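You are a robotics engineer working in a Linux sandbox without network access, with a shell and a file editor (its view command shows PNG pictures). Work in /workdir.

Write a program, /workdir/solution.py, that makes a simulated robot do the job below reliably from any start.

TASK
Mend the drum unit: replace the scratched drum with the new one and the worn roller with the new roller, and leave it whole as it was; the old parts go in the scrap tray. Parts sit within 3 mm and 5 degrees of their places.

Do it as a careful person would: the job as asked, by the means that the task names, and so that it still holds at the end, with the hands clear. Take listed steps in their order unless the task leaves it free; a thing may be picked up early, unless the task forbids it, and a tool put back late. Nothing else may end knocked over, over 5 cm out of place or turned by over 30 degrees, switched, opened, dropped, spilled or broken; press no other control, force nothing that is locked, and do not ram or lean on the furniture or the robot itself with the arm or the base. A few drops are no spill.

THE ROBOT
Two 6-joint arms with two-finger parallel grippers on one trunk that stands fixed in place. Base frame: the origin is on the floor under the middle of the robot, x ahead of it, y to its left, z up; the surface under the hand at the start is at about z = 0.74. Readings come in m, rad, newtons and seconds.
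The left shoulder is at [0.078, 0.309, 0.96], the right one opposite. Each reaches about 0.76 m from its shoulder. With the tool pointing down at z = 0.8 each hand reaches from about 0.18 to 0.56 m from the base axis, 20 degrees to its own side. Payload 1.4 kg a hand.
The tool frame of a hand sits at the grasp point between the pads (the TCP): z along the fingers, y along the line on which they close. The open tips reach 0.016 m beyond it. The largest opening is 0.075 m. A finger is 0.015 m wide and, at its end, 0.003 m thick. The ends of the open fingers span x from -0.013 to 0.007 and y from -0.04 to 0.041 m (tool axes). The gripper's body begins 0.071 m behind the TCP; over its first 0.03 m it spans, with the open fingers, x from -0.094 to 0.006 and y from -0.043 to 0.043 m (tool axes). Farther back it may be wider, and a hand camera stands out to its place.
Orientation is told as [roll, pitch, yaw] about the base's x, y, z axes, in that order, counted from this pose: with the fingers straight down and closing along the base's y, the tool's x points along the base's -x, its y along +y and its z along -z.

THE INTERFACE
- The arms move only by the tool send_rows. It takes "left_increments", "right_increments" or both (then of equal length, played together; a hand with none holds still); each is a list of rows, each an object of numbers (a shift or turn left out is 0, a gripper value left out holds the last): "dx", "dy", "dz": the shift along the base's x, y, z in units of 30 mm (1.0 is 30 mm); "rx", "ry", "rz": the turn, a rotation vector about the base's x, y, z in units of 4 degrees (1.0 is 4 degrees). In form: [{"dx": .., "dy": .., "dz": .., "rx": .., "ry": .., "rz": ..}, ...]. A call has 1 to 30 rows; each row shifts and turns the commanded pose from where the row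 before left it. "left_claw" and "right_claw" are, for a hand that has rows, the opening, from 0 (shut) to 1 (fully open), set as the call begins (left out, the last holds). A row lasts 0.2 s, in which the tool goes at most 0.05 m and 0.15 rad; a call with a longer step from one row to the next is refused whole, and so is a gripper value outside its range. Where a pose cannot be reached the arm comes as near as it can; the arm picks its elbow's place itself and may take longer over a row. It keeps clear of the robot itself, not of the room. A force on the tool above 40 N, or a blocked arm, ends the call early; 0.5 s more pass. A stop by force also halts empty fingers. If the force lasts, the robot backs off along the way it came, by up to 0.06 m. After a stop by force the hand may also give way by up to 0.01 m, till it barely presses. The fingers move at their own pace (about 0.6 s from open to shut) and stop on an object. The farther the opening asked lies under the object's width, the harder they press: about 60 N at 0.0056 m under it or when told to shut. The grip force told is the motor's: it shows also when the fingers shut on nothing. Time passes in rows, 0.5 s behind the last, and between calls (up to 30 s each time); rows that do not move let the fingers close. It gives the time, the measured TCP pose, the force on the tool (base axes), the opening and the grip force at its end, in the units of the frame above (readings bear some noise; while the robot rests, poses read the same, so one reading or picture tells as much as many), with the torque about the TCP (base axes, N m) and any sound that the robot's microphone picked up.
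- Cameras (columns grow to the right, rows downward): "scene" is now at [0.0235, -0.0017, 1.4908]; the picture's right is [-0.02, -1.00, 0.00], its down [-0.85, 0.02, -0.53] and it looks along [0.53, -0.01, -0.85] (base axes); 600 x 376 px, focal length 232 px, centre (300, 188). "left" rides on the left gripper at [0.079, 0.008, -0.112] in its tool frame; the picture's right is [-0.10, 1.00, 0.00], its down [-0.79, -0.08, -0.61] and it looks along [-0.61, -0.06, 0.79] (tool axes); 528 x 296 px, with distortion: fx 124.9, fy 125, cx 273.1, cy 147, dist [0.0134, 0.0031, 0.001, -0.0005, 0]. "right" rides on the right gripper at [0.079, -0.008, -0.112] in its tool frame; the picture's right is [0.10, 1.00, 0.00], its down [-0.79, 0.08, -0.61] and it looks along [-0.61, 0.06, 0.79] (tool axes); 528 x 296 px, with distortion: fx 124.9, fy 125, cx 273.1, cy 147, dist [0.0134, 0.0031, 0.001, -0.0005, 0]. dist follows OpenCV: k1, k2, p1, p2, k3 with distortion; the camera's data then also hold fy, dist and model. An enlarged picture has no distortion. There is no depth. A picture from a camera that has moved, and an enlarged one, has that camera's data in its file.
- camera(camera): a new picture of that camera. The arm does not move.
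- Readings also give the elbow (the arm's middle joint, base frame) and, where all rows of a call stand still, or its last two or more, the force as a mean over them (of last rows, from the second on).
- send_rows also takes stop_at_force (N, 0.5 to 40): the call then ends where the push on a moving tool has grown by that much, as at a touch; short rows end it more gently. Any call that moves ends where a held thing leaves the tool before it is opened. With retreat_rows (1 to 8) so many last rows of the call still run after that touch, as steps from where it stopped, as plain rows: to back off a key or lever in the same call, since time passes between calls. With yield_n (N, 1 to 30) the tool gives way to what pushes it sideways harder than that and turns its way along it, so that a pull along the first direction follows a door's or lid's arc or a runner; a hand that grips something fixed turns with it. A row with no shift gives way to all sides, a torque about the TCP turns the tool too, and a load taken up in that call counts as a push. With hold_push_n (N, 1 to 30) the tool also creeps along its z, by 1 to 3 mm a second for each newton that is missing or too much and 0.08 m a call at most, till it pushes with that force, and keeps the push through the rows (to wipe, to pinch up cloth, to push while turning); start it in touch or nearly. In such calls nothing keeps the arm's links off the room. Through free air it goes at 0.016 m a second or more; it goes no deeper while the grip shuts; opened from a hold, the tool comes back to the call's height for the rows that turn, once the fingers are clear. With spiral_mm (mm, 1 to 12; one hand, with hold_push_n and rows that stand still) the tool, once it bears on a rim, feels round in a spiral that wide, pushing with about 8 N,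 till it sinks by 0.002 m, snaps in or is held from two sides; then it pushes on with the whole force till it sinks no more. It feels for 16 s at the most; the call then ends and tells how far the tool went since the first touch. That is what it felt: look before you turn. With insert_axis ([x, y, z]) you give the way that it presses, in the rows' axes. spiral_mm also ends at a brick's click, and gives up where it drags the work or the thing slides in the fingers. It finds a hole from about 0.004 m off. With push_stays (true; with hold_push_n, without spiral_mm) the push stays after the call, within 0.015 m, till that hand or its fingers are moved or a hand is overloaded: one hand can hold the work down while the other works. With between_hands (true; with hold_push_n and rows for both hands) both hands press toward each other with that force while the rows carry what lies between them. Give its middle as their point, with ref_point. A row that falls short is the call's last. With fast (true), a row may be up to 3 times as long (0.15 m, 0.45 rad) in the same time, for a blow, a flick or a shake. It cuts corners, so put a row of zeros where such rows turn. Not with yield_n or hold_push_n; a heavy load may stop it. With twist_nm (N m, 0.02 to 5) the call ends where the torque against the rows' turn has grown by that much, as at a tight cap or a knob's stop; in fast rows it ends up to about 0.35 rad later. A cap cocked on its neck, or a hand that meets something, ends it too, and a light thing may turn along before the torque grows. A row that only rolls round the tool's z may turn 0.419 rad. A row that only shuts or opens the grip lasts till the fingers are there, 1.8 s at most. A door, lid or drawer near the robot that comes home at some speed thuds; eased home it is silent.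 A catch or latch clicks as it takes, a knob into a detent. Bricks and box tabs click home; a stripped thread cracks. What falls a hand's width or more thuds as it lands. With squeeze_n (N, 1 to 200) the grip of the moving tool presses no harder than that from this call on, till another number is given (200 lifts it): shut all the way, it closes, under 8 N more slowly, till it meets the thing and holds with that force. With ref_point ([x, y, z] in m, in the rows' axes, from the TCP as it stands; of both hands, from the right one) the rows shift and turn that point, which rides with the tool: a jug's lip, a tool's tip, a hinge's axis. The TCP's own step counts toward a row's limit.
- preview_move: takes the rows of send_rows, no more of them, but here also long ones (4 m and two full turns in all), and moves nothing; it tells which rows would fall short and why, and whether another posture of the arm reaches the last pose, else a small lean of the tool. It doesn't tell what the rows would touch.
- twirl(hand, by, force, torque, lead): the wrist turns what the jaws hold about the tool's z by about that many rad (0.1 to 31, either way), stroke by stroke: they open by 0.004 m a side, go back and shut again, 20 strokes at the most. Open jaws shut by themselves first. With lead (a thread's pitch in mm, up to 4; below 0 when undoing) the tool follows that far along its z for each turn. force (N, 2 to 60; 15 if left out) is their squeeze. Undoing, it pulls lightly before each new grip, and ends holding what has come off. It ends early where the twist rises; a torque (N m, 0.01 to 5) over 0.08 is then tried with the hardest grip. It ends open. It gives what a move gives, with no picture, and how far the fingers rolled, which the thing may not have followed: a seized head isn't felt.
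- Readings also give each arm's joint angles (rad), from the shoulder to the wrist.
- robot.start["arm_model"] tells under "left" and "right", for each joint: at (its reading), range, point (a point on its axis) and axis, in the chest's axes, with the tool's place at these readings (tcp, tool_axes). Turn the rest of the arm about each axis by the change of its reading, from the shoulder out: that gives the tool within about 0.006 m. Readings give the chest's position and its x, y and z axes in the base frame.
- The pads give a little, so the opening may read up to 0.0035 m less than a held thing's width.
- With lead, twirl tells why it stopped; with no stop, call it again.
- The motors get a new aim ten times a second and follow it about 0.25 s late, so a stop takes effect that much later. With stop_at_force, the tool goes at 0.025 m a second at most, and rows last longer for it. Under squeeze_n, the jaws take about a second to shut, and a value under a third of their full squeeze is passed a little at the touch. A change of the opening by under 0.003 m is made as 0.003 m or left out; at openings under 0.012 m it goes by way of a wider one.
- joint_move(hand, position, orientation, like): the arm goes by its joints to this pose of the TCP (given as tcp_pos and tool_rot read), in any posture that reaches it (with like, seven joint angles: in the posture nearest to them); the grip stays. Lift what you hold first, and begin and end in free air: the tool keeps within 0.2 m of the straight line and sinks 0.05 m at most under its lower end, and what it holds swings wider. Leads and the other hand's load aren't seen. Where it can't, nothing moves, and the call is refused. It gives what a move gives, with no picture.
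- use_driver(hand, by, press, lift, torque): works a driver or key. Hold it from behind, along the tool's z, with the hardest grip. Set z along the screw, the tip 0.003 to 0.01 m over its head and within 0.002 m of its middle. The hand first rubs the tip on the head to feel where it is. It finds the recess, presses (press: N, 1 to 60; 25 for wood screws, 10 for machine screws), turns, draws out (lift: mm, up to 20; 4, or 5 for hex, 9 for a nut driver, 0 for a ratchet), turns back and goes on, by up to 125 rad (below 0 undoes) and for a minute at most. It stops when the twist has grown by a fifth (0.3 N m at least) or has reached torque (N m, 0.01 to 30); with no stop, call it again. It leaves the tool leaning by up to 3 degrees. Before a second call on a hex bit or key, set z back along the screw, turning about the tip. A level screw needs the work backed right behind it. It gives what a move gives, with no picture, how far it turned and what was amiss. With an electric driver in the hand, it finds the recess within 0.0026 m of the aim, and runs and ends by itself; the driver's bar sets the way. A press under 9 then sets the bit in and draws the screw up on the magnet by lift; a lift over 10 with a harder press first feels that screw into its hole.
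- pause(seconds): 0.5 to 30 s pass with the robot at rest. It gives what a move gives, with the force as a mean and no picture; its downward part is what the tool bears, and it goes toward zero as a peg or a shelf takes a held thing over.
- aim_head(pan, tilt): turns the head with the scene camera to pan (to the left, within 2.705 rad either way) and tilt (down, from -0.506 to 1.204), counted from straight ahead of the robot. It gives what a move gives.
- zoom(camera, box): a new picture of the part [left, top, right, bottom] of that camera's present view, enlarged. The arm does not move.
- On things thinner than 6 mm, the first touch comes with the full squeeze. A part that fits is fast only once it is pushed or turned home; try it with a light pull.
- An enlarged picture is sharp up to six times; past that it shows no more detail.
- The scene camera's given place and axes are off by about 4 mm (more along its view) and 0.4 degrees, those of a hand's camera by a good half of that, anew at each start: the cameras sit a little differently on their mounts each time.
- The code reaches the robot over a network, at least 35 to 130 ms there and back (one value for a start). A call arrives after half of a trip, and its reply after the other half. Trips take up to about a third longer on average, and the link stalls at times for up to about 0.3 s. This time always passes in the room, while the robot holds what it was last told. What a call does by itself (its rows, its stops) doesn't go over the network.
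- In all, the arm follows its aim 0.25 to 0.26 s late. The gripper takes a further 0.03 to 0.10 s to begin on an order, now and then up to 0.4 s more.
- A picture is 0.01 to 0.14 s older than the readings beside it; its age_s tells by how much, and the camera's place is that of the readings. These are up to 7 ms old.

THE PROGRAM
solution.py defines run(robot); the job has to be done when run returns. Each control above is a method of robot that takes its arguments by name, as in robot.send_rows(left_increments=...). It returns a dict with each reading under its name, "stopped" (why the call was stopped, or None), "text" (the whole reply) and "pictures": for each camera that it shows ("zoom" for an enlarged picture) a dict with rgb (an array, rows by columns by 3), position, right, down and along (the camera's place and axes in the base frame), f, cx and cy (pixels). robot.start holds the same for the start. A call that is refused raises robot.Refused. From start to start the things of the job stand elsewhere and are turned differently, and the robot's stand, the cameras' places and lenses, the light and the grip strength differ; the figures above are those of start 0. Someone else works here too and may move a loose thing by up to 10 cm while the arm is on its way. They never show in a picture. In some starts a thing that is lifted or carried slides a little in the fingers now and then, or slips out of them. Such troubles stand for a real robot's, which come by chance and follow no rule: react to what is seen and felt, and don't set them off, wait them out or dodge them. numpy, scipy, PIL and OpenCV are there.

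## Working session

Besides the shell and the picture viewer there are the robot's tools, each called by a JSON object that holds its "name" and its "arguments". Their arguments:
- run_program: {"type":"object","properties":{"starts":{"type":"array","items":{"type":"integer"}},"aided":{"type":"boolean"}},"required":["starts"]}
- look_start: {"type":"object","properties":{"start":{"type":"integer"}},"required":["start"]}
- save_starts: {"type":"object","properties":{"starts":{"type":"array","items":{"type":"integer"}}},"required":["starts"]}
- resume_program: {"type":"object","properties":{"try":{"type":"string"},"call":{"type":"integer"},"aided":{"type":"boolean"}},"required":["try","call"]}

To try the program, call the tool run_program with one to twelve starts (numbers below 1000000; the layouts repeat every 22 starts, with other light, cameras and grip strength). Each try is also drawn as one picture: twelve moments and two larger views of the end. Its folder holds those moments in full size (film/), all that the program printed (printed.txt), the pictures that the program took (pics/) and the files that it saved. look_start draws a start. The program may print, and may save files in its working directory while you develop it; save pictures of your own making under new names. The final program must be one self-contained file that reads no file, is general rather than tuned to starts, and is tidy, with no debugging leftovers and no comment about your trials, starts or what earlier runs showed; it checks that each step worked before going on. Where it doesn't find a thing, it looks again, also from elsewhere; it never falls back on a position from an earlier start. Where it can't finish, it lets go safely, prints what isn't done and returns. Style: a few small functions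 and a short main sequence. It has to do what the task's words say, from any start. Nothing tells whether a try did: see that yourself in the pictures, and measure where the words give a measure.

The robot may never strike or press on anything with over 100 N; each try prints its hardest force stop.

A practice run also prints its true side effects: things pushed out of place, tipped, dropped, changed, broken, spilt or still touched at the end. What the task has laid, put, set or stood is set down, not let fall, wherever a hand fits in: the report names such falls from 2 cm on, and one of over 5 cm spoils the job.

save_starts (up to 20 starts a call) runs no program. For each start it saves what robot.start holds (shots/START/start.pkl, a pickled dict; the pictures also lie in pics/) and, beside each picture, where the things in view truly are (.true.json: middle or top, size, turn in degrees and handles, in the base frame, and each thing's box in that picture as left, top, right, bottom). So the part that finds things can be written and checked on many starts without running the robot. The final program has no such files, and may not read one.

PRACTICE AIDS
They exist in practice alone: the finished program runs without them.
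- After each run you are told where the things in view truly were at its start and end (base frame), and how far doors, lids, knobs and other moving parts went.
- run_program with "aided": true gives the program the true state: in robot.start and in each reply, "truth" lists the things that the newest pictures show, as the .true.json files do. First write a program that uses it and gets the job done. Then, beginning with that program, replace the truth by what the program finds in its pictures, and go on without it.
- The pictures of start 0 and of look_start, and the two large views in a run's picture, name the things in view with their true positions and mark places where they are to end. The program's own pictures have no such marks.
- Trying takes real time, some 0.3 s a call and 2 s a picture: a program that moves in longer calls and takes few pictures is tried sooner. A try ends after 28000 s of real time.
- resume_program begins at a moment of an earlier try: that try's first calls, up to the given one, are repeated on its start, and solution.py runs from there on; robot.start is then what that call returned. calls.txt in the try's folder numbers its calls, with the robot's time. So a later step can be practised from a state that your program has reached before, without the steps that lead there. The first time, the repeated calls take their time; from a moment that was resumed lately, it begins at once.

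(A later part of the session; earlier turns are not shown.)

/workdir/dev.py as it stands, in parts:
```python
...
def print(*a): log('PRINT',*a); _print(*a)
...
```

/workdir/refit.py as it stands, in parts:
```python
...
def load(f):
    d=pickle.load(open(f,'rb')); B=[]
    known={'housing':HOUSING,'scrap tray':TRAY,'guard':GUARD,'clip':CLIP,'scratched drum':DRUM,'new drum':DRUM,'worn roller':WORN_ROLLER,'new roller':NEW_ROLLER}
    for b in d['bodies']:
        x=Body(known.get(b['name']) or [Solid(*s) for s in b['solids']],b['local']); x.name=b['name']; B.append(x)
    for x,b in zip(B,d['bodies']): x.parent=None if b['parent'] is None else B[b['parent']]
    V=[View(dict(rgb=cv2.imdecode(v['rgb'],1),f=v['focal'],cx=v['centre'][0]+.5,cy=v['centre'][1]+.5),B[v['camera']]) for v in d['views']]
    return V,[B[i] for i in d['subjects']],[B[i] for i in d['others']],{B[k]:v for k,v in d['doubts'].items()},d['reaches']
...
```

```bash
cd /workdir && cat src/e_bench.py src/f_plan.py
```

```text
# ---------------------------------------------------------------- knowing where things are

HAND_WINDOW = np.array([[-1.3, -1.18], [1.3, 0.28]])
SLIDES, HELD = (8, 8, 0, 0, 0, 6), (3, 3, 3, 2, 2, 2)
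LOOSE, LOOSE_ROD = (8, 8, 1, 1, 1, 6), (8, 8, 4, 0, 0.5, 4)
HAND_BY_UNIT, HAND_BY_PART = (6, 6, 6, 3, 3, 3), (2, 2, 3, 0.5, 0.5, 0.5)
SEEN, SURE = 0.45, 0.72


class Trouble(Exception):
    """A step did not go as planned."""


def box_points(middle, extent, height=TABLE):
    return np.array([(*np.add(middle, np.multiply(extent, signs)), height)
                     for signs in itertools.product((-1, 1), repeat=2)])


class Bench:
    """The robot, the things of the job and the ways of looking at them."""

    def __init__(self, robot):
        self.robot, self.lenses = robot, robot.start['pictures']
        readings = dict(robot.start)
        self.arms = [Arm(robot, name, readings) for name in ('left', 'right')]
        self.scene, self.scene_doubt, self.first = None, (0, 0, 6, 0.2, 0.2, 0.2), None
        self.housing, self.tray = Thing('housing', HOUSING), Thing('scrap tray', TRAY)
        self.guard, self.clips = guard_part(), [clip_part(-1), clip_part(1)]
        self.old_drum, self.new_drum = drum_part('scratched drum'), drum_part('new drum')
        self.worn_roller = roller_part('worn roller', WORN_ROLLER)
        self.new_roller = roller_part('new roller', NEW_ROLLER)
        self.things = [self.housing, self.guard, *self.clips, self.old_drum, self.worn_roller]
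        for part in self.things[1:]:
            part.parent = self.housing

    def group(self, thing):
        """A thing with all that is fixed to it."""
        root = self.housing if thing.rides(self.housing) else thing
        return [root, *(other for other in self.things if other is not root and other.rides(root))]

    def view(self, arm, points):
        """An enlarged picture of points, from an arm's camera or else from the head."""
        name, camera = (arm.name, arm.camera) if arm else ('scene', self.scene)
        lens = self.lenses[name]
        centre, size = np.array([lens['cx'], lens['cy']]), np.array(lens['rgb'].shape[1::-1])
        local = carry(inv(camera.pose), points)
        rays = local[:, :2] / np.maximum(local[:, 2:], 1)
        pixels = np.clip((np.clip(rays, *HAND_WINDOW) if arm else rays) * lens['f'] + centre, 0, size)
        span = np.clip((np.ptp(pixels, axis=0) / size).max(), 1 / 6, 1) * size
        corner = np.clip((pixels.max(0) + pixels.min(0) - span) / 2, 0, size - span)
        box = [round(edge) for edge in (*corner, *(corner + span))]
        return View(self.robot.zoom(camera=name, box=box)['pictures']['zoom'], camera)

    def overview(self):
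        return self.view(None, box_points(AREA_MIDDLE, AREA_EXTENT))

    def view_of(self, arm, bodies, border):
        corners = np.vstack([body.corners for body in bodies])
        return self.view(arm, np.vstack([corners + way * border for way in (*np.eye(3)[:2], *-np.eye(3)[:2])]))

    def others(self, subjects):
        """All that may hide the subjects."""
        return [thing for thing in self.things if thing not in subjects] + [
            body for arm in self.arms for body in arm.bodies()]

    def seek(self, views, subjects, doubts):
        """Fit the bodies in doubt, if need be after a vote on the first; they stay put unless the first subject shows."""
        start, results = [body.local for body in doubts], []
        group, mover = self.group(subjects[0]), next(iter(doubts))
        for voting, reaches in ((False, REACHES), (True, REACHES[2:]), (True, REACHES)):
            if voting:
                motion = vote(views[0], group, self.others(group))
                mover.local = (motion if mover is group[0] else inv(motion)) @ mover.local
            match = fit(views, subjects, self.others(subjects), doubts, reaches)[subjects[0]]
            results.append((match, [body.local for body in doubts]))
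            for body, local in zip(doubts, start):
                body.local = local
            if match > SURE:
                break
        match, fitted = max(results, key=lambda result: result[0])
        for body, local in zip(doubts, fitted if match > SEEN else start):
            body.local = local
        return match > SEEN

    def look(self, arm, thing, held=None, detail=None):
        """Fit how the hand stands to a thing and how a held part sits in the hand; tells if the thing is there."""
        group = self.group(thing)
        root, subjects = group[0], group + [held] * bool(held)
        views = [self.view_of(arm, group, 20)]
        if root in (self.housing, self.tray):
            views.append(self.view_of(None, subjects, 20))
            self.seek(views[1:], group, {root: SLIDES})
            doubts = {arm.hand: HAND_BY_UNIT, root: SLIDES}
        else:
            doubts = {root: LOOSE_ROD if root.round else LOOSE, arm.hand: HAND_BY_PART}
        if detail is not None and (root is self.housing or root.round):
            views.append(self.view(arm, box_points(detail[:2], (25, 25), detail[2])))
        if held:
            doubts[held] = HELD
        seen = self.seek(views, subjects, doubts)
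        arm.learn()
        return seen

    def novelty(self, view):
        """How much each pixel of the overview has changed since the start, the known things left aside."""
        first, covered = self.first
        change = abs(np.log((view.image + 15) / (first.image + 15))).max(-1)
        return change * ~(covered | view.cover(self.others([])))

    def guesses(self, thing):
        """Places at which a thing may lie, each as a list of poses; pale things are told by what has changed."""
        marker, view = self.guard if self.guard.rides(thing) else thing, self.overview()
        corners = carry(inv(thing.pose) @ marker.pose, np.vstack([solid.corners for solid in marker.solids[:2]]))
        (length, width, _), middle = np.ptp(corners, axis=0), (corners.min(0) + corners.max(0)) / 2
        height, colour = TABLE + thing.foot + 6 * thing.round, marker.solids[0].colour
        scores = self.novelty(view) if colour in PALE else likeness(view.image, colour)
        turns = range(0, 180, 20) if thing in self.clips else (0, 180) if thing in (self.housing, self.guard) else (0,)
        return [[shift(x, y, height) @ turn('z', angle + extra) @ shift(*-middle[:2]) for extra in turns]
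                for x, y, angle in bars(*top_view(view, scores, height + middle[2]), length, width, 4)]

    def search(self, thing):
        """Look for a thing all over the table."""
        group, results = self.group(thing), [(SEEN + 0.1, thing.local)]
        for guesses in self.guesses(thing):
            thing.local = guesses[0]
            view = self.view_of(None, group, 35)
            for thing.local in guesses:
                thing.local = vote(view, group, self.others(group)) @ thing.local
                doubts = {thing: LOOSE_ROD if thing.round else SLIDES}
                results.append((fit([view], group, self.others(group), doubts, REACHES[2:])[thing], thing.local))
            if max(match for match, _ in results) > SURE:
                break
        _, thing.local = max(results, key=lambda result: result[0])
        return self.watch(thing)

    def watch(self, thing):
        """Fit a thing, about where it was, in a close picture from the head; tells if it is there."""
        group = self.group(thing)
        doubts = {group[0]: LOOSE_ROD if group[0].round else SLIDES, self.scene: self.scene_doubt}
        seen = self.seek([self.view_of(None, group, 25)], group, doubts)
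        if seen:
            self.scene_doubt = np.zeros(6)
        return seen

    def seated(self, part):
        """Whether the head's camera sees a part in its seat; if so, it is taken to be there."""
        before, part.parent, part.local = (part.parent, part.local), self.housing, part.seat
        view = self.view_of(None, [part], 15)
        match = fit([view], [part], self.others([part]), {part: (1, 1, 1, 1, 1, 1)}, REACHES[2:])[part]
        there = match > 0.4 and self.misfit(part, part.seat).max() < 2.5
        part.parent, part.local = (self.housing, part.seat) if there else before
        return there

    def misfit(self, part, seat):
        """How far the ends of a part are from those of a seat, along the housing's axes."""
        ends = np.array([part.solids[0].low, part.solids[0].high]) * (1, not part.round, 0)
        return abs(carry(inv(self.housing.pose) @ part.pose, ends) - carry(seat, ends)).max(0)

    def find(self, thing):
        """Find a thing with the head's camera, where it was last seen or else anywhere."""
        root = self.group(thing)[0]
        if not (root in self.things and self.watch(root)) and not self.search(root):
            raise Trouble(f'the {root.name} is not to be seen')
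        if root not in self.things:
            self.things.append(root)

    def free_places(self):
        """A map of how far each place on the table is from the nearest thing or edge, its brightness and its (x, y)."""
        view = self.overview()
        image, grid = top_view(view, view.image, TABLE)
        shade = np.log(cv2.GaussianBlur(image, (0, 0), 1.2) + 15)
        window = np.ones((5, 5))
        rough = (cv2.dilate(shade, window) - cv2.erode(shade, window)).max(-1) > 0.13
        brightness = image.mean(-1) / np.percentile(image.mean(-1), 75)
        plain = (brightness > 0.5) & (np.ptp(shade, axis=-1) < 0.5)
        near = (grid[..., 0] > 215) & (grid[..., 1] > self.tray.corners[:, 1].min())
        free = np.pad(~rough & plain & near, 1).astype(np.uint8)
        return 2 * cv2.distanceTransform(free, cv2.DIST_L2, 5)[1:-1, 1:-1], brightness, grid

    def align_camera(self, arm):
        """Find where a hand's camera sits on its mount from how it sees the open fingertips."""
        tips, roots = ([Body(finger(side, sections, colour), shift(y=side * arm.gap / 2), arm.hand) for side in (-1, 1)]
                       for sections, colour in ((FINGER_SECTIONS[:2], 'black'), (FINGER_SECTIONS[1:], 'robot')))
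        before = arm.camera.local
        matches = fit([self.view_of(arm, tips, 8)], tips, roots, {arm.camera: (3, 3, 5, 0, 0, 0)})
        if min(matches.values()) < 0.45:
            arm.camera.local = before
            return False
        return True

# ---------------------------------------------------------------- choosing hands and grips

HOVER = 55
HOLD_FORCE, PULL_FORCE, PUSH_FORCE, UNIT_WEIGHT = 28, 9, 29, 5.5


def tip_pose(lean, depth):
    """The tool leaning towards x, with the fingertips' lowest corner depth under the origin."""
    corner = max(7.3 * np.sin(np.radians(lean)), -4 * np.sin(np.radians(lean)))
    return turn('y', -lean) @ DOWN @ shift(-1.5, 0, (depth - 0.8 * corner) / np.cos(np.radians(lean)) - 16)


def grips(part):
    """Ways to hold a part: a cost, the tool's pose in the part's frame and the width between the pads.

    Rods are taken off the middle, so that the hand's camera sees their nearer end.
    """
    for (quarter, width), flip, lean in itertools.product(enumerate(part.widths), (0, 180), range(-10, 45, 5)):
        if not (part.round and flip):
            cost = ((lean - 8) / 35) ** 2 + 0.4 * (width < 15 and not part.round)
            yield cost, turn('z', 90 * quarter + flip) @ shift(-38 * part.round) @ tip_pose(lean, part.depth), width


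def stances(part, frame):
    """The poses in which a part fills the same place, each with a cost."""
    if not part.round:
        return [(0, frame)]
    side = np.cross((0, 0, 1), frame[:3, 0])
    frame = pose(frame[:3, 3], np.c_[frame[:3, 0], side / norm(side), np.cross(frame[:3, 0], side / norm(side))])
    return [((roll / 40) ** 2, frame @ turn('z', flip) @ turn('x', roll))
            for flip in (0, 180) for roll in range(-40, 50, 10)]


def strain(arm, frame):
    """A cost for how near to its limits an arm works at a pose and above it."""
    margin = min(arm.margin(frame), arm.margin(shift(z=HOVER) @ frame))
    return np.inf if margin < 0.1 else 12 * max(0.4 - margin, 0) ** 2


def has_room(arm, frame, gap, obstacles, play):
    """Whether the fingers, the palm and the links stay clear of the table and the obstacles."""
    fingers = np.vstack([carry(frame, (FINGER_SKIN + (0, gap / 2, 0)) * (1, side, 1)) for side in (-1, 1)])
    skin = arm.skin(frame)
    return (skin[:, 2].min() > TABLE + 35 and Body(STAND, np.eye(4)).distance(skin) > 5
            and all(body.distance(fingers) > play and body.distance(skin) > 8 for body in obstacles))


def best_place(bench, arm, part, grip, gap, places, play=0.8):
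    """The cheapest of the places at which an arm can hold a part with a grip, and its cost."""
    obstacles = [thing for thing in bench.things if thing is not part]
    options = [(cost + extra + strain(arm, stance @ grip), stance)
               for cost, place in places for extra, stance in stances(part, place)]
    for cost, stance in sorted(options, key=lambda option: option[0])[:12]:
        if cost < np.inf and has_room(arm, stance @ grip, gap, obstacles, play):
            return cost, stance
    return np.inf, None


def plans(bench, part, places):
    """Ways to take a part so that it can go to one of the places, best first: arm, grip, width, the part's stance."""
    found = []
    for arm, (cost, grip, width) in itertools.product(bench.arms, grips(part)):
        taking, stance = best_place(bench, arm, part, grip, width + 12, [(0, part.pose)])
        if taking < np.inf:
            leaving, _ = best_place(bench, arm, part, grip, width + 10, places)
            if leaving < np.inf:
                found.append((cost + taking + leaving, (arm, grip, width, stance)))
    return [plan for _, plan in sorted(found, key=lambda option: option[0])]


def holds(part):
    """Ways to press on the hopper so that the housing stays down while a part is pulled: cost and tool pose."""
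    for x, y in itertools.product((-117, -55, -25, 0, 25, 55, 117), (20, 33.5)):
        load = (HOLD_FORCE * np.array([x, y]) - PULL_FORCE * part.seat[:2, 3]) / (HOLD_FORCE + UNIT_WEIGHT - PULL_FORCE)
        tipping = (abs(load) / (139, 39)).max()
        if tipping < 1:
            for tilt, towards, spin in itertools.product((0, 12, 24, 36), range(0, 360, 45), range(0, 360, 45)):
                if tilt or not towards:
                    axes = turn('z', towards) @ turn('y', -tilt) @ turn('z', spin) @ DOWN
                    lowest = carry(axes, list(itertools.product((-4, 7.3), (-2.8, 2.8), [16])))
                    tip = lowest[lowest[:, 2] < lowest[:, 2].min() + 1].mean(0)
                    yield tipping ** 4 + (tilt / 40) ** 2, shift(x, y, 34.5) @ pose(-tip) @ axes


def plan_hold(bench, part, puller, frame):
    """The best pose, in the housing's frame, for the other hand to hold it down while a part is pulled."""
    holder = next(arm for arm in bench.arms if arm is not puller)
    pulling = [body for rise in (0, HOVER) for body in puller.bodies(shift(z=rise) @ frame)]
    options = [(cost + strain(holder, bench.housing.pose @ hold), hold) for cost, hold in holds(part)]
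    for cost, hold in sorted(options, key=lambda option: option[0]):
        there = shift(z=5) @ bench.housing.pose @ hold
        if cost < np.inf and has_room(holder, there, 0, bench.things, play=3.5):
            points = np.vstack([holder.skin(there), carry(there, FINGER_SKIN)])
            if all(body.distance(points) > 22 for body in pulling):
                return holder, hold
    return None


def parking_places(bench, part):
    """Free places on the table for a part to stand, with their costs. Clips show best on dark ground."""
    room, brightness, grid = bench.free_places()
    rim, seat, found = skin(part.solids[:1], 10), bench.housing.pose @ part.seat, []
    for turned in range(-120, 121, 30):
        axes = turn('z', heading(seat) + turned)
        cells = np.round(carry(axes, rim)[:, :2] / 2).astype(int)
        clearance = np.min([np.roll(room, tuple(-cell), (0, 1))[::10, ::10] for cell in cells], axis=0)
        for (x, y), clear, bright in zip(grid[::10, ::10][clearance > 12], clearance[clearance > 12],
                                         brightness[::10, ::10][clearance > 12]):
            way = np.hypot(x - seat[0, 3], y - seat[1, 3])
            cost = max(45 - clear, 0) / 25 + way / 500 + abs(turned) / 200 + max(x - 480, 290 - x, 0) / 100
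            found.append((cost + 2.5 * bright * (part in bench.clips), shift(x, y, TABLE + part.foot) @ axes))
    places = []
    for cost, place in sorted(found, key=lambda option: option[0]):
        if len(places) < 40 and all(norm(between(place, other) * (1, 1, 1, 0, 0, 100)) > 45 for _, other in places):
            places.append((cost, place))
    return places


def tray_places(bench, part):
    """Lanes along the scrap tray that are free for a rod."""
    bench.find(bench.tray)
    lanes = [bench.tray.pose @ shift(0, y, 4 + part.foot) for y in (-30, -20, 0, 20, 30)]
    axis = np.linspace((-110, 0, 0), (110, 0, 0), 12)
    gaps = [min([30] + [thing.distance(carry(lane, axis)) - part.foot for thing in bench.things
                        if thing not in (part, bench.tray)]) for lane in lanes]
    return [(cost + (30 - gap) / 30, lane) for lane, gap, cost in zip(lanes, gaps, (0.1, 0, 0.6, 0, 0.1)) if gap > 3]



def seat_places(bench, part):
    return [(0, bench.housing.pose @ part.seat)]
```

```bash
cd /workdir && cat src/g_job.py src/z_main.py; cat build.py; cat dev.py; cat lg.sh; cat ed.py
```

```text
# ---------------------------------------------------------------- moves

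CRUISE = TABLE + 92
GENTLE, FIRM = 22, 200


def carried(bench, arm):
    return next((thing for thing in bench.things if thing.parent is arm.hand), None)


def carrier(bench, part):
    return next((arm for arm in bench.arms if part.parent is arm.hand), None)


def check_grip(bench, arm):
    part = carried(bench, arm)
    if part and arm.gap < min(part.widths) - 5:
        part.attach(None)
        bench.things.remove(part)
        raise Trouble(f'the {part.name} slipped out')


def fly(bench, arm, target, gap=None):
    """Go up, over everything on the table and down to a pose, with whatever the hand carries."""
    part = carried(bench, arm)
    load = np.vstack([[(0, 0, 16)], *([carry(inv(arm.hand.pose), part.corners)] if part else [])])
    rise, drop = (max(CRUISE - carry(frame, load)[:, 2].min(), 0) for frame in (arm.pose, target))
    if rise > 3:
        arm.step([0, 0, rise])
    arm.travel(shift(z=drop) @ target, load, gap=gap)
    check_grip(bench, arm)
    if norm(arm.way(shift(z=drop) @ target)[:3]) > 30:
        raise Trouble('the arm was held up')
    arm.settle(target, 4)
    check_grip(bench, arm)


def withdraw(bench, arm):
    """Take an arm straight up and out of the head's view."""
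    arm.ease()
    if norm(arm.way(arm.home)[:3]) > 30:
        arm.step([0, 0, max(CRUISE + 30 - arm.pose[2, 3], 1)], pace=12)
        arm.travel(arm.home)


def close_in(bench, arm, thing, local, gap, rise=14):
    """Bring the hand to a pose that is given in a thing's frame, looking on the way."""
    fly(bench, arm, shift(z=HOVER) @ thing.pose @ local, gap)
    if not bench.look(arm, thing):
        raise Trouble(f'the {thing.name} is not where it was')
    for _ in range(4):
        arm.settle(shift(z=rise) @ thing.pose @ local, 1.5)
        if not bench.look(arm, thing, detail=(thing.pose @ local @ shift(z=16))[:3, 3]):
            raise Trouble(f'the {thing.name} is lost from sight')
        error = arm.way(shift(z=rise) @ thing.pose @ local)
        if norm(error[:2]) < 3 and norm(error[3:]) < 0.03:
            break
    arm.settle(shift(z=4) @ thing.pose @ local, pace=8)
    arm.go(thing.pose @ local, pace=3)


def hold_down(bench, arm, hold):
    close_in(bench, arm, bench.housing, hold, 0, rise=35)
    arm.snapped = False
    arm.press(HOLD_FORCE)
    if arm.force() < HOLD_FORCE - 8:
        raise Trouble('the finger found no hold on the housing')


def grasp(arm, part, width):
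    """Close the fingers on a part, higher up if they meet what it sits on. A gentle grip lets a push fit slide out."""
    for _ in range(3):
        arm.grip(0, squeeze_n=GENTLE if part.snaps else FIRM)
        excess = arm.gap + 1 - width
        if abs(excess) < 2.5:
            return
        arm.grip(width + 12)
        if excess < 0:
            break
        arm.step([0, 0, 3], after=[STILL])
    raise Trouble(f'the grip missed the {part.name}')


def take(bench, arm, part, grip, width):
    """Grip a part and lift it clear."""
    close_in(bench, arm, part, grip, width + 12)
    grasp(arm, part, width)
    parent, local = part.parent, part.local
    lift = part.entry + 14 if parent else 20
    part.attach(arm.hand)
    part.fast = False
    arm.step([0, 0, lift], pace=3, after=[STILL] * 2)
    check_grip(bench, arm)
    if arm.force() < -7:
        arm.step([0, 0, -lift], pace=3)
        release(arm, part)
        part.parent, part.local = parent, local
        raise Trouble(f'the {part.name} is stuck')
    if part.snaps:
        arm.grip(0, squeeze_n=FIRM)


def pick_up(bench, part, places):
    """Take a part so that it can go to one of the places; the other hand holds the housing against a pull."""
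    snapped = part.snaps and part.parent is bench.housing
    for arm, grip, width, stance in plans(bench, part, places)[:12]:
        hold = plan_hold(bench, part, arm, stance @ grip) if snapped else None
        if hold or not snapped:
            part.local = part.local @ inv(part.pose) @ stance
            if hold:
                hold_down(bench, *hold)
            take(bench, arm, part, grip, width)
            if hold:
                withdraw(bench, hold[0])
            return True
    return False


def release(arm, part):
    part.attach(None)
    arm.grip(arm.gap + 11)
    arm.step([0, 0, 35], pace=8)


def set_down(bench, arm, part, place, ground=None):
    """Lower a part till it rests on the table, or on another ground, and let go."""
    fly(bench, arm, shift(z=45) @ place @ inv(part.local))
    if ground:
        local = inv(ground.pose) @ place
        if not bench.look(arm, ground, held=part):
            raise Trouble(f'the {ground.name} is not where it was')
        place = ground.pose @ local
        arm.settle(shift(z=45) @ place @ inv(part.local), 3)
    arm.settle(shift(z=9) @ place @ inv(part.local), 2, pace=10)
    for _ in range(3):
        arm.step([0, 0, place[2, 3] - 8 - part.pose[2, 3]], pace=3, stop_at_force=5)
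        if part.pose[2, 3] < place[2, 3] + 3.5:
            break
    check_grip(bench, arm)
    release(arm, part)
    part.local = level(part.pose, place[2, 3])


def lay_in_tray(bench, arm, part, place):
    set_down(bench, arm, part, place, bench.tray)


def line_up(bench, arm, part, seat, rise):
    """Hold a part over its seat, correcting till the camera sees it there."""
    focus = seat @ shift(-122 * part.round)
    for _ in range(6):
        arm.settle(shift(z=rise) @ bench.housing.pose @ seat @ inv(part.local))
        check_grip(bench, arm)
        detail = None if part is bench.guard else (shift(z=rise - 8) @ bench.housing.pose @ focus)[:3, 3]
        if not bench.look(arm, bench.housing, held=part, detail=detail):
            raise Trouble('the housing is lost from sight')
        if (bench.misfit(part, shift(z=rise) @ seat) < (0.8, 1.5 if part.round else 0.8, 2.5)).all():
            return


def sink(bench, arm, part, seat, rise):
    """Lower a part into the housing and see that it has followed."""
    arm.go(shift(z=rise) @ bench.housing.pose @ seat @ inv(part.local), pace=3)
    check_grip(bench, arm)
    bench.look(arm, bench.housing, held=part)
    if bench.misfit(part, shift(z=rise) @ seat)[2] > (4.5 if part.round else 7.5):
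        arm.step([0, 0, part.entry + 10 - rise], pace=4)
        raise Trouble(f'the {part.name} caught on the housing')


def insert(bench, arm, part, place):
    """Put a part into the housing, push it home if it snaps, and let go."""
    seat = inv(bench.housing.pose) @ place
    fly(bench, arm, shift(z=part.entry + 25) @ place @ inv(part.local))
    if not bench.look(arm, bench.housing, held=part):
        raise Trouble('the housing is not where it was')
    line_up(bench, arm, part, seat, part.entry + 5)
    arm.snapped, grip = False, inv(part.local)
    for rise in (part.entry - 14, 0) if part.round else (0,):
        sink(bench, arm, part, seat, rise)
    if part.snaps:
        arm.press(PUSH_FORCE)
        arm.ease(0.65)
    release(arm, part)
    part.parent, part.local = bench.housing, part.seat
    for force in (PUSH_FORCE + 2, PUSH_FORCE + 7):
        if part.snaps and not arm.snapped:
            close_in(bench, arm, part, shift(z=part.depth + 7.4) @ grip, 0)
            arm.press(force)
            arm.ease()
    part.fast = arm.snapped or not part.snaps


# ---------------------------------------------------------------- the job

def is_parked(bench, part):
    return part.parent is None and bench.housing.distance(part.corners) > 10


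def is_scrapped(bench, part):
    return (abs(carry(inv(bench.tray.pose), part.corners)[:, :2]) < (152, 57)).all()


def is_mounted(bench, part):
    return part.fast and part.parent is bench.housing


PARK, SCRAP = (parking_places, set_down, is_parked), (tray_places, lay_in_tray, is_scrapped)
MOUNT = seat_places, insert, is_mounted


def locate(bench, part):
    """Find the housing and a part: where it was left, in its seat or anywhere."""
    bench.find(bench.housing)
    if part.parent is bench.housing:
        if bench.seated(part):
            return
    elif part in bench.things and bench.watch(part):
        return
    if part in bench.things:
        bench.things.remove(part)
    part.attach(None)
    if bench.seated(part):
        bench.things.append(part)
    else:
        bench.find(part)


def advance(bench, part, goal):
    """Take a part to its goal or, if no hand can do that in one go, to a free place on the table."""
    for places, leave, _ in (goal, PARK):
        places = places(bench, part)
        if carrier(bench, part) or pick_up(bench, part, places):
            arm = carrier(bench, part)
            _, place = best_place(bench, arm, part, inv(part.local), arm.gap + 10, places, play=-1)
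            if place is not None:
                return leave(bench, arm, part, place)
    raise Trouble(f'no hand can move the {part.name}')


def bring(bench, part, goal):
    """Work on a part till it is seen at its goal."""
    for _ in range(8):
        try:
            if carrier(bench, part):
                check_grip(bench, carrier(bench, part))
                bench.find(bench.housing)
            else:
                locate(bench, part)
                if goal[2](bench, part):
                    return True
            advance(bench, part, goal)
        except (Trouble, bench.robot.Refused) as trouble:
            print(f'{part.name}: {trouble}')
        for arm in sorted(bench.arms, key=lambda arm: arm.touch is not None):
            withdraw(bench, arm)
    return False


def survey(bench):
    """Move the arms out of the view, find the things and set up the hands' cameras."""
    for arm in bench.arms:
        arm.travel(arm.home, gap=75)
    bench.robot.aim_head(pan=0.05, tilt=1.05)
    bench.scene = Body([], camera_pose(bench.robot.camera(camera='scene')['pictures']['scene']))
    if not bench.search(bench.housing):
        raise Trouble('the drum unit is not to be seen')
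    for thing in (bench.tray, bench.new_drum, bench.new_roller):
        bench.find(thing)
    for arm in bench.arms:
        for y in (60, 160, 260):
            arm.travel(shift(270, bench.housing.pose[1, 3] + y * arm.side, CRUISE + 25) @ DOWN)
            if bench.align_camera(arm):
                break
        withdraw(bench, arm)
    view = bench.overview()
    bench.first = view, view.cover(bench.things)


def run(robot):
    bench = Bench(robot)
    survey(bench)
    steps = [*((part, PARK) for part in (bench.guard, *bench.clips)),
             *((part, SCRAP) for part in (bench.old_drum, bench.worn_roller)),
             *((part, MOUNT) for part in (bench.new_roller, bench.new_drum, *bench.clips, bench.guard))]
    for part, goal in steps:
        if not bring(bench, part, goal):
            print('not done:', part.name)
            return
    print('done')
import sys,pickle
# usage: build.py [final] | build.py dev exp.py
import glob,os
mods=sorted(glob.glob('src/[a-y]_*.py'))
src=''.join(open(f).read() for f in mods)
if sys.argv[1]=='final':
    src+=open('src/z_main.py').read()
else:
    arm={s:pickle.load(open(f'shots/{s}/start.pkl','rb'))['arm_model'] for s in [0]}
    if os.path.exists('src/z_main.py'): src+=open('src/z_main.py').read()
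    src+='\nARM=%r\n'%arm[0]+open('dev.py').read()+''.join(open(f).read() for f in sys.argv[2:])
open('solution.py','w').write(src)

import pickle, time, traceback, sys
np.set_printoptions(precision=1,suppress=True,linewidth=200)
_log=open('log.txt','w')
def log(*a):
    _log.write(' '.join(str(x) for x in a)+'\n'); _log.flush()
def show(d): return np.r_[d[:3],np.degrees(d[3:])].round(1)
def xyz(T): return np.r_[T[:3,3],Rotation.from_matrix(T[:3,:3]).as_euler('xyz',degrees=True)].round(1)
class Spy:
    n=0; truth=None; last=None
    def __init__(s,r): s.r=r; s.start=r.start; s.Refused=r.Refused
    def __getattr__(s,name):
        f=getattr(s.r,name)
        def call(**kw):
            r=f(**kw); Spy.n+=1
            if r.get('truth'): Spy.truth=r['truth']
            if name=='send_rows':
                for h in('left','right'):
                    if h+'_increments' not in kw: continue
                    extra=[l[:90] for l in r['text'].split('\n') if not l.startswith(('left_','right_','chest','head','clock','left joints','right joints'))]
                    log(f'    #{Spy.n}',h[0],'t',r['clock'],'p',(np.array(r[h+'_tcp_pos'])*1000).round(1),np.degrees(r[h+'_tool_rot']).round(1),'F',np.array(r[h+'_wrist_force']),'g',round(r[h+'_finger_gap']*1000,1),round(r[h+'_finger_force']),extra or '')
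            return r
        return call
def tr(*names):
    if Spy.truth is None: return
    t=Spy.truth['things'] if isinstance(Spy.truth,dict) else Spy.truth
    log('   truth',[(x['name'],x['centre'],x['yaw'],x['tilt']) for x in t if any(n in x['name'] for n in names) and 'centre' in x])
def draw(view,subjects,others,scale=1,gamma=0.6,dots=True):
    im=cv2.resize((255*(view.rgb/255.)**gamma).astype(np.uint8),None,fx=scale,fy=scale,interpolation=cv2.INTER_CUBIC)
    P,N,C,_=outline(view,subjects,others)
    if dots and len(P):
        sc=view.focal/np.median(P[:,2]); o,st=find_edges(view,view.pixels(P),N,C,max(3,round(1.5*sc)))
        for q,a,b in zip(view.pixels(P),o,st): cv2.circle(im,tuple(((q+0.5)*scale*16-8).astype(int)),int(8*scale**.7),(255,0,255) if b<=3 else (0,255,255) if abs(a)<max(1.5,0.7*sc) else (255,255,0) if a>0 else (0,0,255),-1,cv2.LINE_8,4)
    return im[...,::-1].copy()
def _name(b): return getattr(b,'name','hand' if b.solids is PALM else 'cam' if not b.solids else 'tip')
def _err(b):
    if Spy.truth is None: return
    t=Spy.truth['things'] if isinstance(Spy.truth,dict) else Spy.truth
    c=[x for x in t if _name(b) in x['name'] and 'centre' in x]
    if not c: return
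    C=np.vstack([s.corners for s in b.solids]); m=carry(b.pose,(C.min(0)+C.max(0))/2); x=min(c,key=lambda x:norm(np.array(x['centre'])*1000-m))
    return np.r_[m-np.array(x['centre'])*1000,(heading(b.pose)-x['yaw']+45)%90-45]
_fit=fit; _k=[0]
def fit(views,subjects,others,doubts,reaches=REACHES):
    _k[0]+=1; before={b:b.local for b in doubts}; guess=sys._getframe(1).f_code.co_name=='search'
    small=[{k:v for k,v in vars(w).items() if k!='image'} for w in views]
    if not guess: pickle.dump((small,subjects,others,doubts,reaches),open(f'f{_k[0]:03}.pkl','wb'))
    M=_fit(views,subjects,others,doubts,reaches)
    if guess: log(f'      guess',_name(subjects[0]),xyz(subjects[0].pose)[[0,1,2,5]],[round(float(M[s]),2) for s in subjects[:2]]); return M
    sh=lambda b:{'housing':'H','scratched drum':'od','new drum':'nd','worn roller':'wr','new roller':'nr','scrap tray':'tray','guard':'G','clip':'c'}.get(_name(b),_name(b))
    fm=lambda a:'['+' '.join(f'{x+0:g}' for x in np.round(a,1)+0.)+']'
    log(f'  f{_k[0]:03} #{Spy.n} v{len(views)}',' '.join(f'{sh(s)}{M[s]*100:.0f}' for s in subjects),'|',' '.join(f'{sh(b)}{fm(xyz(inv(before[b])@b.local))}' for b in doubts if np.any(doubts[b])),'| at',fm(xyz(subjects[0].pose)[[0,1,2,5]]),*[f'{sh(b)}-true{fm(e)}' for b in subjects if b in doubts for e in [_err(b)] if e is not None])
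    ims=[draw(v,subjects,others) for v in views]; ims=[np.pad(i,((0,max(j.shape[0] for j in ims)-i.shape[0]),(0,0),(0,0))) for i in ims]; cv2.imwrite(f'f{_k[0]:03}.jpg',np.hstack(ims),[cv2.IMWRITE_JPEG_QUALITY,92])
    return M
class _P(pickle.Pickler):
    pass
def _dump(obj,f):
    small,subjects,others,doubts,reaches=obj; ids={}; out=[]
    def b(x):
        if x is None: return None
        if id(x) not in ids:
            ids[id(x)]=len(out); out.append(None)
            out[ids[id(x)]]=dict(name=_name(x),solids=[(s.corners,s.colour) for s in x.solids],local=x.local,parent=b(x.parent))
        return ids[id(x)]
    _pd(dict(views=[{**v,'camera':b(v['camera']),'rgb':cv2.imencode('.png',v['rgb'])[1]} for v in small],subjects=[b(x) for x in subjects],others=[b(x) for x in others],doubts={b(k):v for k,v in doubts.items()},reaches=reaches,bodies=out),f)
_pd=pickle.dump
class pickle: dump=staticmethod(_dump)
def _wrap(name,after=None):
    f=globals()[name]
    def g(*a,**k):
        log(name,*[getattr(x,'name') for x in a if hasattr(x,'name')],f'#{Spy.n}')
        r=f(*a,**k)
        if after: after(r,*a)
        return r
    globals()[name]=g
for _n in('bring','hold_down','set_down','insert','line_up','release','sink'): _wrap(_n)
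_wrap('take',lambda r,bench,arm,part,grip,width:log('   grip',xyz(grip@DOWN),width))
_misfit=Bench.misfit
def misfit(bench,part,seat):
    r=_misfit(bench,part,seat); log('   misfit',r,xyz(inv(seat)@inv(bench.housing.pose)@part.pose)); return r
Bench.misfit=misfit
_print=print
def print(*a): log('PRINT',*a); _print(*a)
_overview=Bench.overview
def _o(self):
    view=_overview(self); cv2.imwrite(f'over_{Spy.n}.jpg',view.rgb[...,::-1]); return view
Bench.overview=_o
_guesses=Bench.guesses
def _g(self,thing):
    g=_guesses(self,thing); log('  search',thing.name,f'#{Spy.n}',[xyz(x[0])[[0,1,5]].round().tolist() for x in g]); return g
Bench.guesses=_g
_run=run
def run(robot):
    try: _run(Spy(robot))
    except Exception:
        log(traceback.format_exc()); _print(traceback.format_exc()[-200:])
#!/bin/bash
# usage: lg.sh run [from-pattern] 
f=$(ls -d runs/$1*/ | head -1)log.txt
grep -v '^    #' $f | grep -v guess | sed 's/  */ /g; s/-0\. /0 /g; s/\. / /g' | cut -c1-210
def edit(p, pairs):
    s=open(p).read()
    for a,b in pairs:
        if isinstance(a,tuple):
            i=s.index(a[0]); j=s.index(a[1],i) if a[1] else len(s); s=s[:i]+b+s[j:]
        else:
            assert s.count(a)==1,(p,a,s.count(a)); s=s.replace(a,b)
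    open(p,'w').write(s)
```

```bash
cd /workdir && ls runs/026_start8 runs/026_start9 | head -80; cat runs/026_start8/log.txt | cut -c1-200; cat runs/026_start9/log.txt | cut -c1-200; cat lib.py; ls shots; ls shots/8; ls *.py
```

```text
runs/026_start8:
calls.txt
f003.jpg
f003.pkl
f008.jpg
f008.pkl
f009.jpg
f009.pkl
f010.jpg
f010.pkl
film
film.png
log.txt
over_5.jpg
over_8.jpg
pics
printed.txt
solution.py

runs/026_start9:
calls.txt
f009.jpg
f009.pkl
f010.jpg
f010.pkl
f011.jpg
f011.pkl
film
film.png
log.txt
over_5.jpg
pics
printed.txt
solution.py
    #1 l t 1.0 p [249.9 420.9 979.4] [ 0.2 -0.1  0.2] F [1.9 0.6 1. ] g 75.1 0 
    #2 r t 4.8 p [ 249.2 -420.   980.3] [-0.1  0.3  0. ] F [ 1.3 -1.   0.8] g 75.1 0 
  search housing #5 [[489.0, -82.0, 120.0], [447.0, -31.0, 156.0], [524.0, -176.0, 81.0], [602.0, -306.0, 156.0]]
      guess housing [486.7 -77.6 740.  120. ] [0.11, 0.03]
      guess housing [496.7 -74.6 740.  -59.4] [0.72, 0.96]
  f003 #7 v1 H92 G96 c86 c88 od71 wr18 | H[-0.3 1.9 0 0 0 0] cam[0 0 2.5 0.1 -0.1 0] | at [498.1 -73.4 740 -59.4] H-true[4.4 1.7 0 0.6]
  search scrap tray #8 [[499.0, -60.0, 123.0], [664.0, -324.0, 165.0], [559.0, -215.0, 87.0], [663.0, 379.0, 81.0]]
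      guess scrap tray [514.1 -36.4 740.  121.4] [0.0]
      guess scrap tray [ 660.8 -315.8  740.   177.9] [0.26]
      guess scrap tray [ 564.8 -216.8  740.    90. ] [0.22]
      guess scrap tray [651.5 379.3 740.   92.1] [0.16]
  f008 #13 v1 tray0 | tray[0 0 0 0 0 0] | at [0 0 0 0]
  f009 #13 v1 tray3 | tray[-0.5 -0.6 0 0 0 -0.6] | at [-8.8 -25.9 0 9.4]
  f010 #13 v1 tray3 | tray[-0.3 -0.2 0 0 0 -0.4] | at [-8.7 -25.5 0 9.6]
Traceback (most recent call last):
  File "solution.py", line 1343, in run
    try: _run(Spy(robot))
         ~~~~^^^^^^^^^^^^
  File "solution.py", line 1239, in run
    survey(bench)
    ~~~~~~^^^^^^^
  File "solution.py", line 1226, in survey
    bench.find(thing)
    ~~~~~~~~~~^^^^^^^
  File "solution.py", line 797, in find
    raise Trouble(f'the {root.name} is not to be seen')
<run_path>.Trouble: the scrap tray is not to be seen

    #1 l t 1.1 p [250.1 420.4 981.1] [0.1 0.3 0. ] F [2.5 1.8 1.5] g 75.1 0 
    #2 r t 5.1 p [ 249.2 -420.4  980.3] [-0.5  0.1 -0.2] F [ 2.  -0.2  1.2] g 75.1 0 
  search housing #5 [[390.0, -23.0, 102.0], [369.0, 43.0, 135.0], [398.0, -96.0, 69.0], [541.0, 547.0, 123.0]]
      guess housing [386.2 -20.3 740.  101.4] [0.19, 0.29]
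      guess housing [399.5 -19.2 740.  -78.6] [0.53, 0.61]
      guess housing [376.2  59.3 740.  147.2] [0.06, 0.0]
      guess housing [362.7  77.  740.  -53.1] [0.14, 0.04]
      guess housing [ 410.5 -101.9  740.    63.3] [0.06, 0.0]
      guess housing [ 429.6 -108.1  740.   -98.9] [0.13, 0.02]
      guess housing [511.9 552.2 740.  118.4] [0.1, 0.05]
      guess housing [545.9 571.5 740.  -64.8] [0.12, 0.07]
  f009 #10 v1 H0 G0 c0 c0 od0 wr0 | H[0 0 0 0 0 0] cam[0 0 0 0 0 0] | at [0 0 0 0] H-true[-403 24.2 -740 -12]
  f010 #10 v1 H0 G0 c0 c0 od0 wr0 | H[0 0 0 0 0 0] cam[0 0 0 0 0 0] | at [-25.2 -25.2 0 8] H-true[-428.2 -1 -740 -4]
  f011 #10 v1 H0 G0 c0 c0 od0 wr0 | H[0 0 0 0 0 0] cam[0 0 0 0 0 0] | at [-25.2 -25.2 0 8] H-true[-428.2 -1 -740 -4]
Traceback (most recent call last):
  File "solution.py", line 1343, in run
    try: _run(Spy(robot))
         ~~~~^^^^^^^^^^^^
  File "solution.py", line 1239, in run
    survey(bench)
    ~~~~~~^^^^^^^
  File "solution.py", line 1224, in survey
    raise Trouble('the drum unit is not to be seen')
<run_path>.Trouble: the drum unit is not to be seen

import glob as _g
exec(''.join(open(f).read() for f in sorted(_g.glob('/workdir/src/[a-y]_*.py'))))
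import pickle,json
np.set_printoptions(precision=2,suppress=True,linewidth=200)
0
1
10
11
12
13
14
15
16
17
18
19
2
20
21
22
23
24
25
3
4
5
6
7
8
9
pics
start.pkl
ba.py
ba2.py
build.py
dev.py
e.py
e1.py
ed.py
exp_d.py
exp_k.py
exp_s.py
lib.py
lib0.py
lib1.py
lib2.py
mk.py
model.py
refit.py
solution.py
t1.py
t2.py
t3.py
t4.py
t5.py
t6.py
t7.py
t8.py
tile.py
tr.py
tv.py
vis.py
```

View /workdir/runs/026_start8/over_8.jpg

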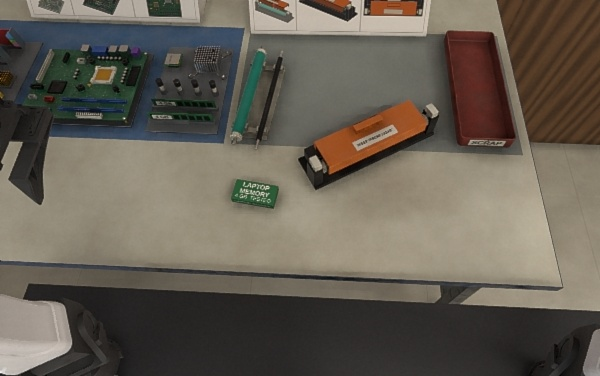

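```bash
cd /workdir && ls runs/026_start8/pics shots/8/pics; python3 - <<'E'
import json,glob
for s in range(22):
    t=json.load(open(glob.glob(f'shots/{s}/pics/*scene.true.json')[0]))
    t=t['things'] if isinstance(t,dict) else t
    out=[]
    for x in t:
        if any(k in x['name'] for k in ('tray','housing','new drum','new roller')) and 'centre' in x:
            out.append((x['name'][-9:],[round(1000*v) for v in x['centre']],x['yaw'],[round(1000*v) for v in x['size']] if 'tray' in x['name'] else ''))
    print(s,out)
E
```

```text
runs/026_start8/pics:
000_left.json
000_left.png
000_right.json
000_right.png
000_scene.json
000_scene.png
005_scene.json
005_scene.png
006_zoom.json
006_zoom.png
007_zoom.json
007_zoom.png
008_zoom.json
008_zoom.png
009_zoom.json
009_zoom.png
010_zoom.json
010_zoom.png
011_zoom.json
011_zoom.png
012_zoom.json
012_zoom.png
013_zoom.json
013_zoom.png
014_zoom.json
014_zoom.png

shots/8/pics:
000_left.json
000_left.png
000_left.true.json
000_right.json
000_right.png
000_right.true.json
000_scene.json
000_scene.png
000_scene.true.json
0 [('m housing', [441, -73, 770], -88.0, ''), ('ew roller', [486, 130, 758], 15.0, ''), ('new drum', [474, 173, 764], 15.0, ''), ('crap tray', [555, -313, 756], -90.0, [110, 300, 32])]
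1 [('m housing', [428, 124, 770], -69.0, ''), ('ew roller', [524, 341, 758], -8.0, ''), ('new drum', [530, 386, 764], -8.0, ''), ('crap tray', [555, -113, 756], -90.0, [110, 300, 32])]
2 [('m housing', [412, 20, 770], -72.0, ''), ('ew roller', [548, 215, 758], 8.0, ''), ('new drum', [471, 287, 752], -177.0, ''), ('crap tray', [555, -213, 756], -90.0, [110, 300, 32])]
3 [('m housing', [435, -67, 770], -98.0, ''), ('ew roller', [523, 141, 758], 1.0, ''), ('new drum', [523, 186, 764], 1.0, ''), ('crap tray', [555, -313, 756], -90.0, [110, 300, 32])]
4 [('m housing', [494, 50, 770], -52.0, ''), ('ew roller', [589, 274, 758], -16.0, ''), ('new drum', [601, 317, 764], -16.0, '')]
5 [('m housing', [500, -85, 770], -67.0, ''), ('ew roller', [542, 125, 758], -1.0, ''), ('new drum', [543, 170, 764], -1.0, ''), ('crap tray', [555, -313, 756], -90.0, [110, 300, 32])]
6 [('m housing', [381, 8, 770], -125.0, ''), ('ew roller', [528, 195, 758], -3.0, ''), ('new drum', [551, 281, 752], -177.0, ''), ('crap tray', [555, -213, 756], -90.0, [110, 300, 32])]
7 [('m housing', [458, -35, 770], -81.0, ''), ('ew roller', [573, 165, 758], 2.0, ''), ('new drum', [572, 209, 764], 2.0, ''), ('crap tray', [555, -263, 756], -90.0, [110, 300, 32])]
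8 [('m housing', [494, -75, 770], -60.0, ''), ('ew roller', [601, 134, 758], -6.0, ''), ('new drum', [606, 178, 764], -6.0, '')]
9 [('m housing', [403, -24, 770], -78.0, ''), ('ew roller', [544, 189, 758], 1.0, ''), ('new drum', [542, 234, 764], 1.0, ''), ('crap tray', [555, -263, 756], -90.0, [110, 300, 32])]
10 [('m housing', [472, 45, 770], -40.0, ''), ('ew roller', [546, 241, 758], -5.0, ''), ('new drum', [550, 286, 764], -5.0, ''), ('crap tray', [536, -173, 756], 79.0, [110, 300, 32])]
11 [('m housing', [397, 139, 770], -141.0, ''), ('ew roller', [503, 297, 758], 5.0, ''), ('new drum', [499, 342, 764], 5.0, ''), ('crap tray', [555, -113, 756], -90.0, [110, 300, 32])]
12 [('m housing', [455, -11, 770], -27.0, ''), ('ew roller', [513, 223, 758], -19.0, ''), ('new drum', [527, 266, 764], -19.0, ''), ('crap tray', [555, -213, 756], -90.0, [110, 300, 32])]
13 [('m housing', [415, 21, 770], -117.0, ''), ('ew roller', [480, 238, 758], 4.0, ''), ('new drum', [546, 17, 752], -88.0, ''), ('crap tray', [555, -213, 756], -90.0, [110, 300, 32])]
14 [('m housing', [459, -77, 770], -118.0, ''), ('ew roller', [550, 105, 758], 0.0, ''), ('new drum', [519, 175, 757], 167.0, '')]
15 [('m housing', [497, 32, 770], -75.0, ''), ('ew roller', [584, 252, 758], 3.0, ''), ('new drum', [581, 297, 764], 3.0, ''), ('crap tray', [655, -213, 756], -90.0, [110, 300, 32])]
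16 [('m housing', [507, 77, 770], -72.0, ''), ('ew roller', [594, 276, 758], -15.0, ''), ('new drum', [606, 320, 764], -15.0, '')]
17 [('m housing', [386, -10, 770], -140.0, ''), ('ew roller', [533, 162, 758], 12.0, ''), ('new drum', [524, 206, 764], 12.0, ''), ('crap tray', [555, -263, 756], -90.0, [110, 300, 32])]
18 [('m housing', [398, 4, 770], -55.0, ''), ('ew roller', [490, 182, 758], -1.0, ''), ('new drum', [492, 227, 764], -1.0, ''), ('crap tray', [555, -213, 756], -90.0, [110, 300, 32])]
19 [('m housing', [412, 25, 770], -131.0, ''), ('ew roller', [506, 220, 758], 4.0, ''), ('new drum', [503, 265, 764], 4.0, '')]
20 [('m housing', [457, 68, 770], -82.0, ''), ('ew roller', [577, 287, 758], 1.0, ''), ('new drum', [577, 332, 764], 1.0, ''), ('crap tray', [555, -163, 756], -90.0, [110, 300, 32])]
21 [('m housing', [488, 16, 770], -63.0, ''), ('ew roller', [518, 232, 758], -4.0, ''), ('new drum', [521, 277, 764], -4.0, ''), ('crap tray', [555, -213, 756], -90.0, [110, 300, 32])]
```

```bash
cd /workdir && python3 tile.py v/a.png 2 1 0.8 runs/026_start8/pics/010_zoom.png runs/026_start8/pics/011_zoom.png runs/026_start9/pics/007_zoom.png runs/026_start9/over_5.jpg; cat tile.py; cat refit.py; cat tr.py
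```

```text
import sys,cv2,numpy as np
def tile(files,out,cols=2,scale=1.0,gamma=1.0):
    ims=[]
    for f in files:
        im=cv2.imread(f) if isinstance(f,str) else f
        if gamma!=1: im=(255*(im/255.)**gamma).astype(np.uint8)
        if scale!=1: im=cv2.resize(im,None,fx=scale,fy=scale,interpolation=cv2.INTER_CUBIC if scale>1 else cv2.INTER_AREA)
        if isinstance(f,str): cv2.putText(im,f.split('/')[-1][:-4],(3,14),0,0.5,(0,255,255),1)
        ims.append(im)
    rows=[ims[i:i+cols] for i in range(0,len(ims),cols)]
    W=max(sum(i.shape[1] for i in r) for r in rows); H=sum(max(i.shape[0] for i in r) for r in rows)
    m=np.zeros((H,W,3),np.uint8); y=0
    for r in rows:
        x=0
        for i in r: m[y:y+i.shape[0],x:x+i.shape[1]]=i; x+=i.shape[1]
        y+=max(i.shape[0] for i in r)
    cv2.imwrite(out,m)
if __name__=='__main__':
    tile(sys.argv[5:],sys.argv[1],int(sys.argv[2]),float(sys.argv[3]),float(sys.argv[4]))
from lib import *
import sys
def load(f):
    d=pickle.load(open(f,'rb')); B=[]
    known={'housing':HOUSING,'scrap tray':TRAY,'guard':GUARD,'clip':CLIP,'scratched drum':DRUM,'new drum':DRUM,'worn roller':WORN_ROLLER,'new roller':NEW_ROLLER}
    for b in d['bodies']:
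        x=Body(known.get(b['name']) or [Solid(*s) for s in b['solids']],b['local']); x.name=b['name']; B.append(x)
    for x,b in zip(B,d['bodies']): x.parent=None if b['parent'] is None else B[b['parent']]
    V=[View(dict(rgb=cv2.imdecode(v['rgb'],1),f=v['focal'],cx=v['centre'][0]+.5,cy=v['centre'][1]+.5),B[v['camera']]) for v in d['views']]
    return V,[B[i] for i in d['subjects']],[B[i] for i in d['others']],{B[k]:v for k,v in d['doubts'].items()},d['reaches']
def xyz(T): return np.r_[T[:3,3],Rotation.from_matrix(T[:3,:3]).as_euler('xyz',degrees=True)].round(1)
def draw(view,subjects,others,scale=1,gamma=0.6,dots=True):
    im=cv2.resize((255*(view.rgb/255.)**gamma).astype(np.uint8),None,fx=scale,fy=scale,interpolation=cv2.INTER_CUBIC)
    P,N,C,_=outline(view,subjects,others)
    if dots and len(P):
        sc=view.focal/np.median(P[:,2]); o,st=find_edges(view,view.pixels(P),N,C,max(3,round(1.5*sc)))
        for q,a,b in zip(view.pixels(P),o,st): cv2.circle(im,tuple(((q+0.5)*scale*16-8).astype(int)),int(8*scale**.7),(255,0,255) if b<=3 else (0,255,255) if abs(a)<max(1.5,0.7*sc) else (255,255,0) if a>0 else (0,0,255),-1,cv2.LINE_8,4)
    return im[...,::-1].copy()
if __name__=='__main__':
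    V,S,O,D,R=load(sys.argv[1]); sc=float(sys.argv[2]) if len(sys.argv)>2 else 1
    pre=[draw(v,S,O,sc) for v in V]; before={b:b.local for b in D}
    M=fit(V,S,O,D); print([(s.name,round(float(M[s]),2)) for s in S],[(b.name,xyz(inv(before[b])@b.local)) for b in D],xyz(S[0].pose))
    import tile; tile.tile(([*pre] if sc==1 else [])+[draw(v,S,O,sc) for v in V],'v/a.png',len(V) if sc==1 else 1)
from refit import *
import time
RESTS={'up':np.eye(4),'side':turn('y',90),'end':turn('x',90),'lean':turn('x',54),'down':turn('x',180)}
def scores(view,b,O):
    P,N,C,_=outline(view,[b],O); sc=view.focal/np.median(P[:,2])
    o,st=find_edges(view,view.pixels(P),N,C,3); ok=abs(o)<max(1.2,0.5*sc)
    return np.mean(ok*(st>3)),np.mean(ok*np.tanh((st/10)**2)),np.mean(ok*np.sqrt(st))
for f in sys.argv[1:]:
    V,S,O,D,R=load(f); v=V[0]; b=S[0]; c=b.pose[:3,3].copy(); res=[]; t=time.time()
    for name,Rr in RESTS.items():
        foot=-carry(Rr,np.vstack([s.corners for s in b.solids]))[:,2].min()
        solids=[Solid(carry(Rr,s.corners),s.colour) for s in b.solids]; best=[]
        for a in range(0,180 if name in('up','down') else 360,22):
            x=Body(solids,shift(*c[:2],TABLE+foot)@turn('z',a))
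            x.local=vote(v,[x],O)@x.local
            m=fit([v],[x],O,{x:(8,8,1,0,0,6)},REACHES[3:])[x]
            best.append((*scores(v,x,O)[::-1],m,heading(x.local),x))
        k=max(best,key=lambda r:r[1]); res.append((name,k))
    print(f,' | '.join(f'{n} '+' '.join(f'{q:.2f}' for q in k[:4])+f' {k[4]:.0f}' for n,k in res),f'{time.time()-t:.0f}s')
    cs=v.pixels(carry(inv(v.camera.pose),c)).astype(int); w=int(30*v.focal/norm(c-v.camera.pose[:3,3]))
    ims=[cv2.resize(draw(v,[k[-1]],O,3)[max(3*(cs[1]-w),0):3*(cs[1]+w),3*(cs[0]-w):3*(cs[0]+w)],(260,260)) for n,k in res]
    rows=globals().setdefault('rows',[]); rows+=ims
import tile; tile.tile(rows,'v/a.png',5)
```

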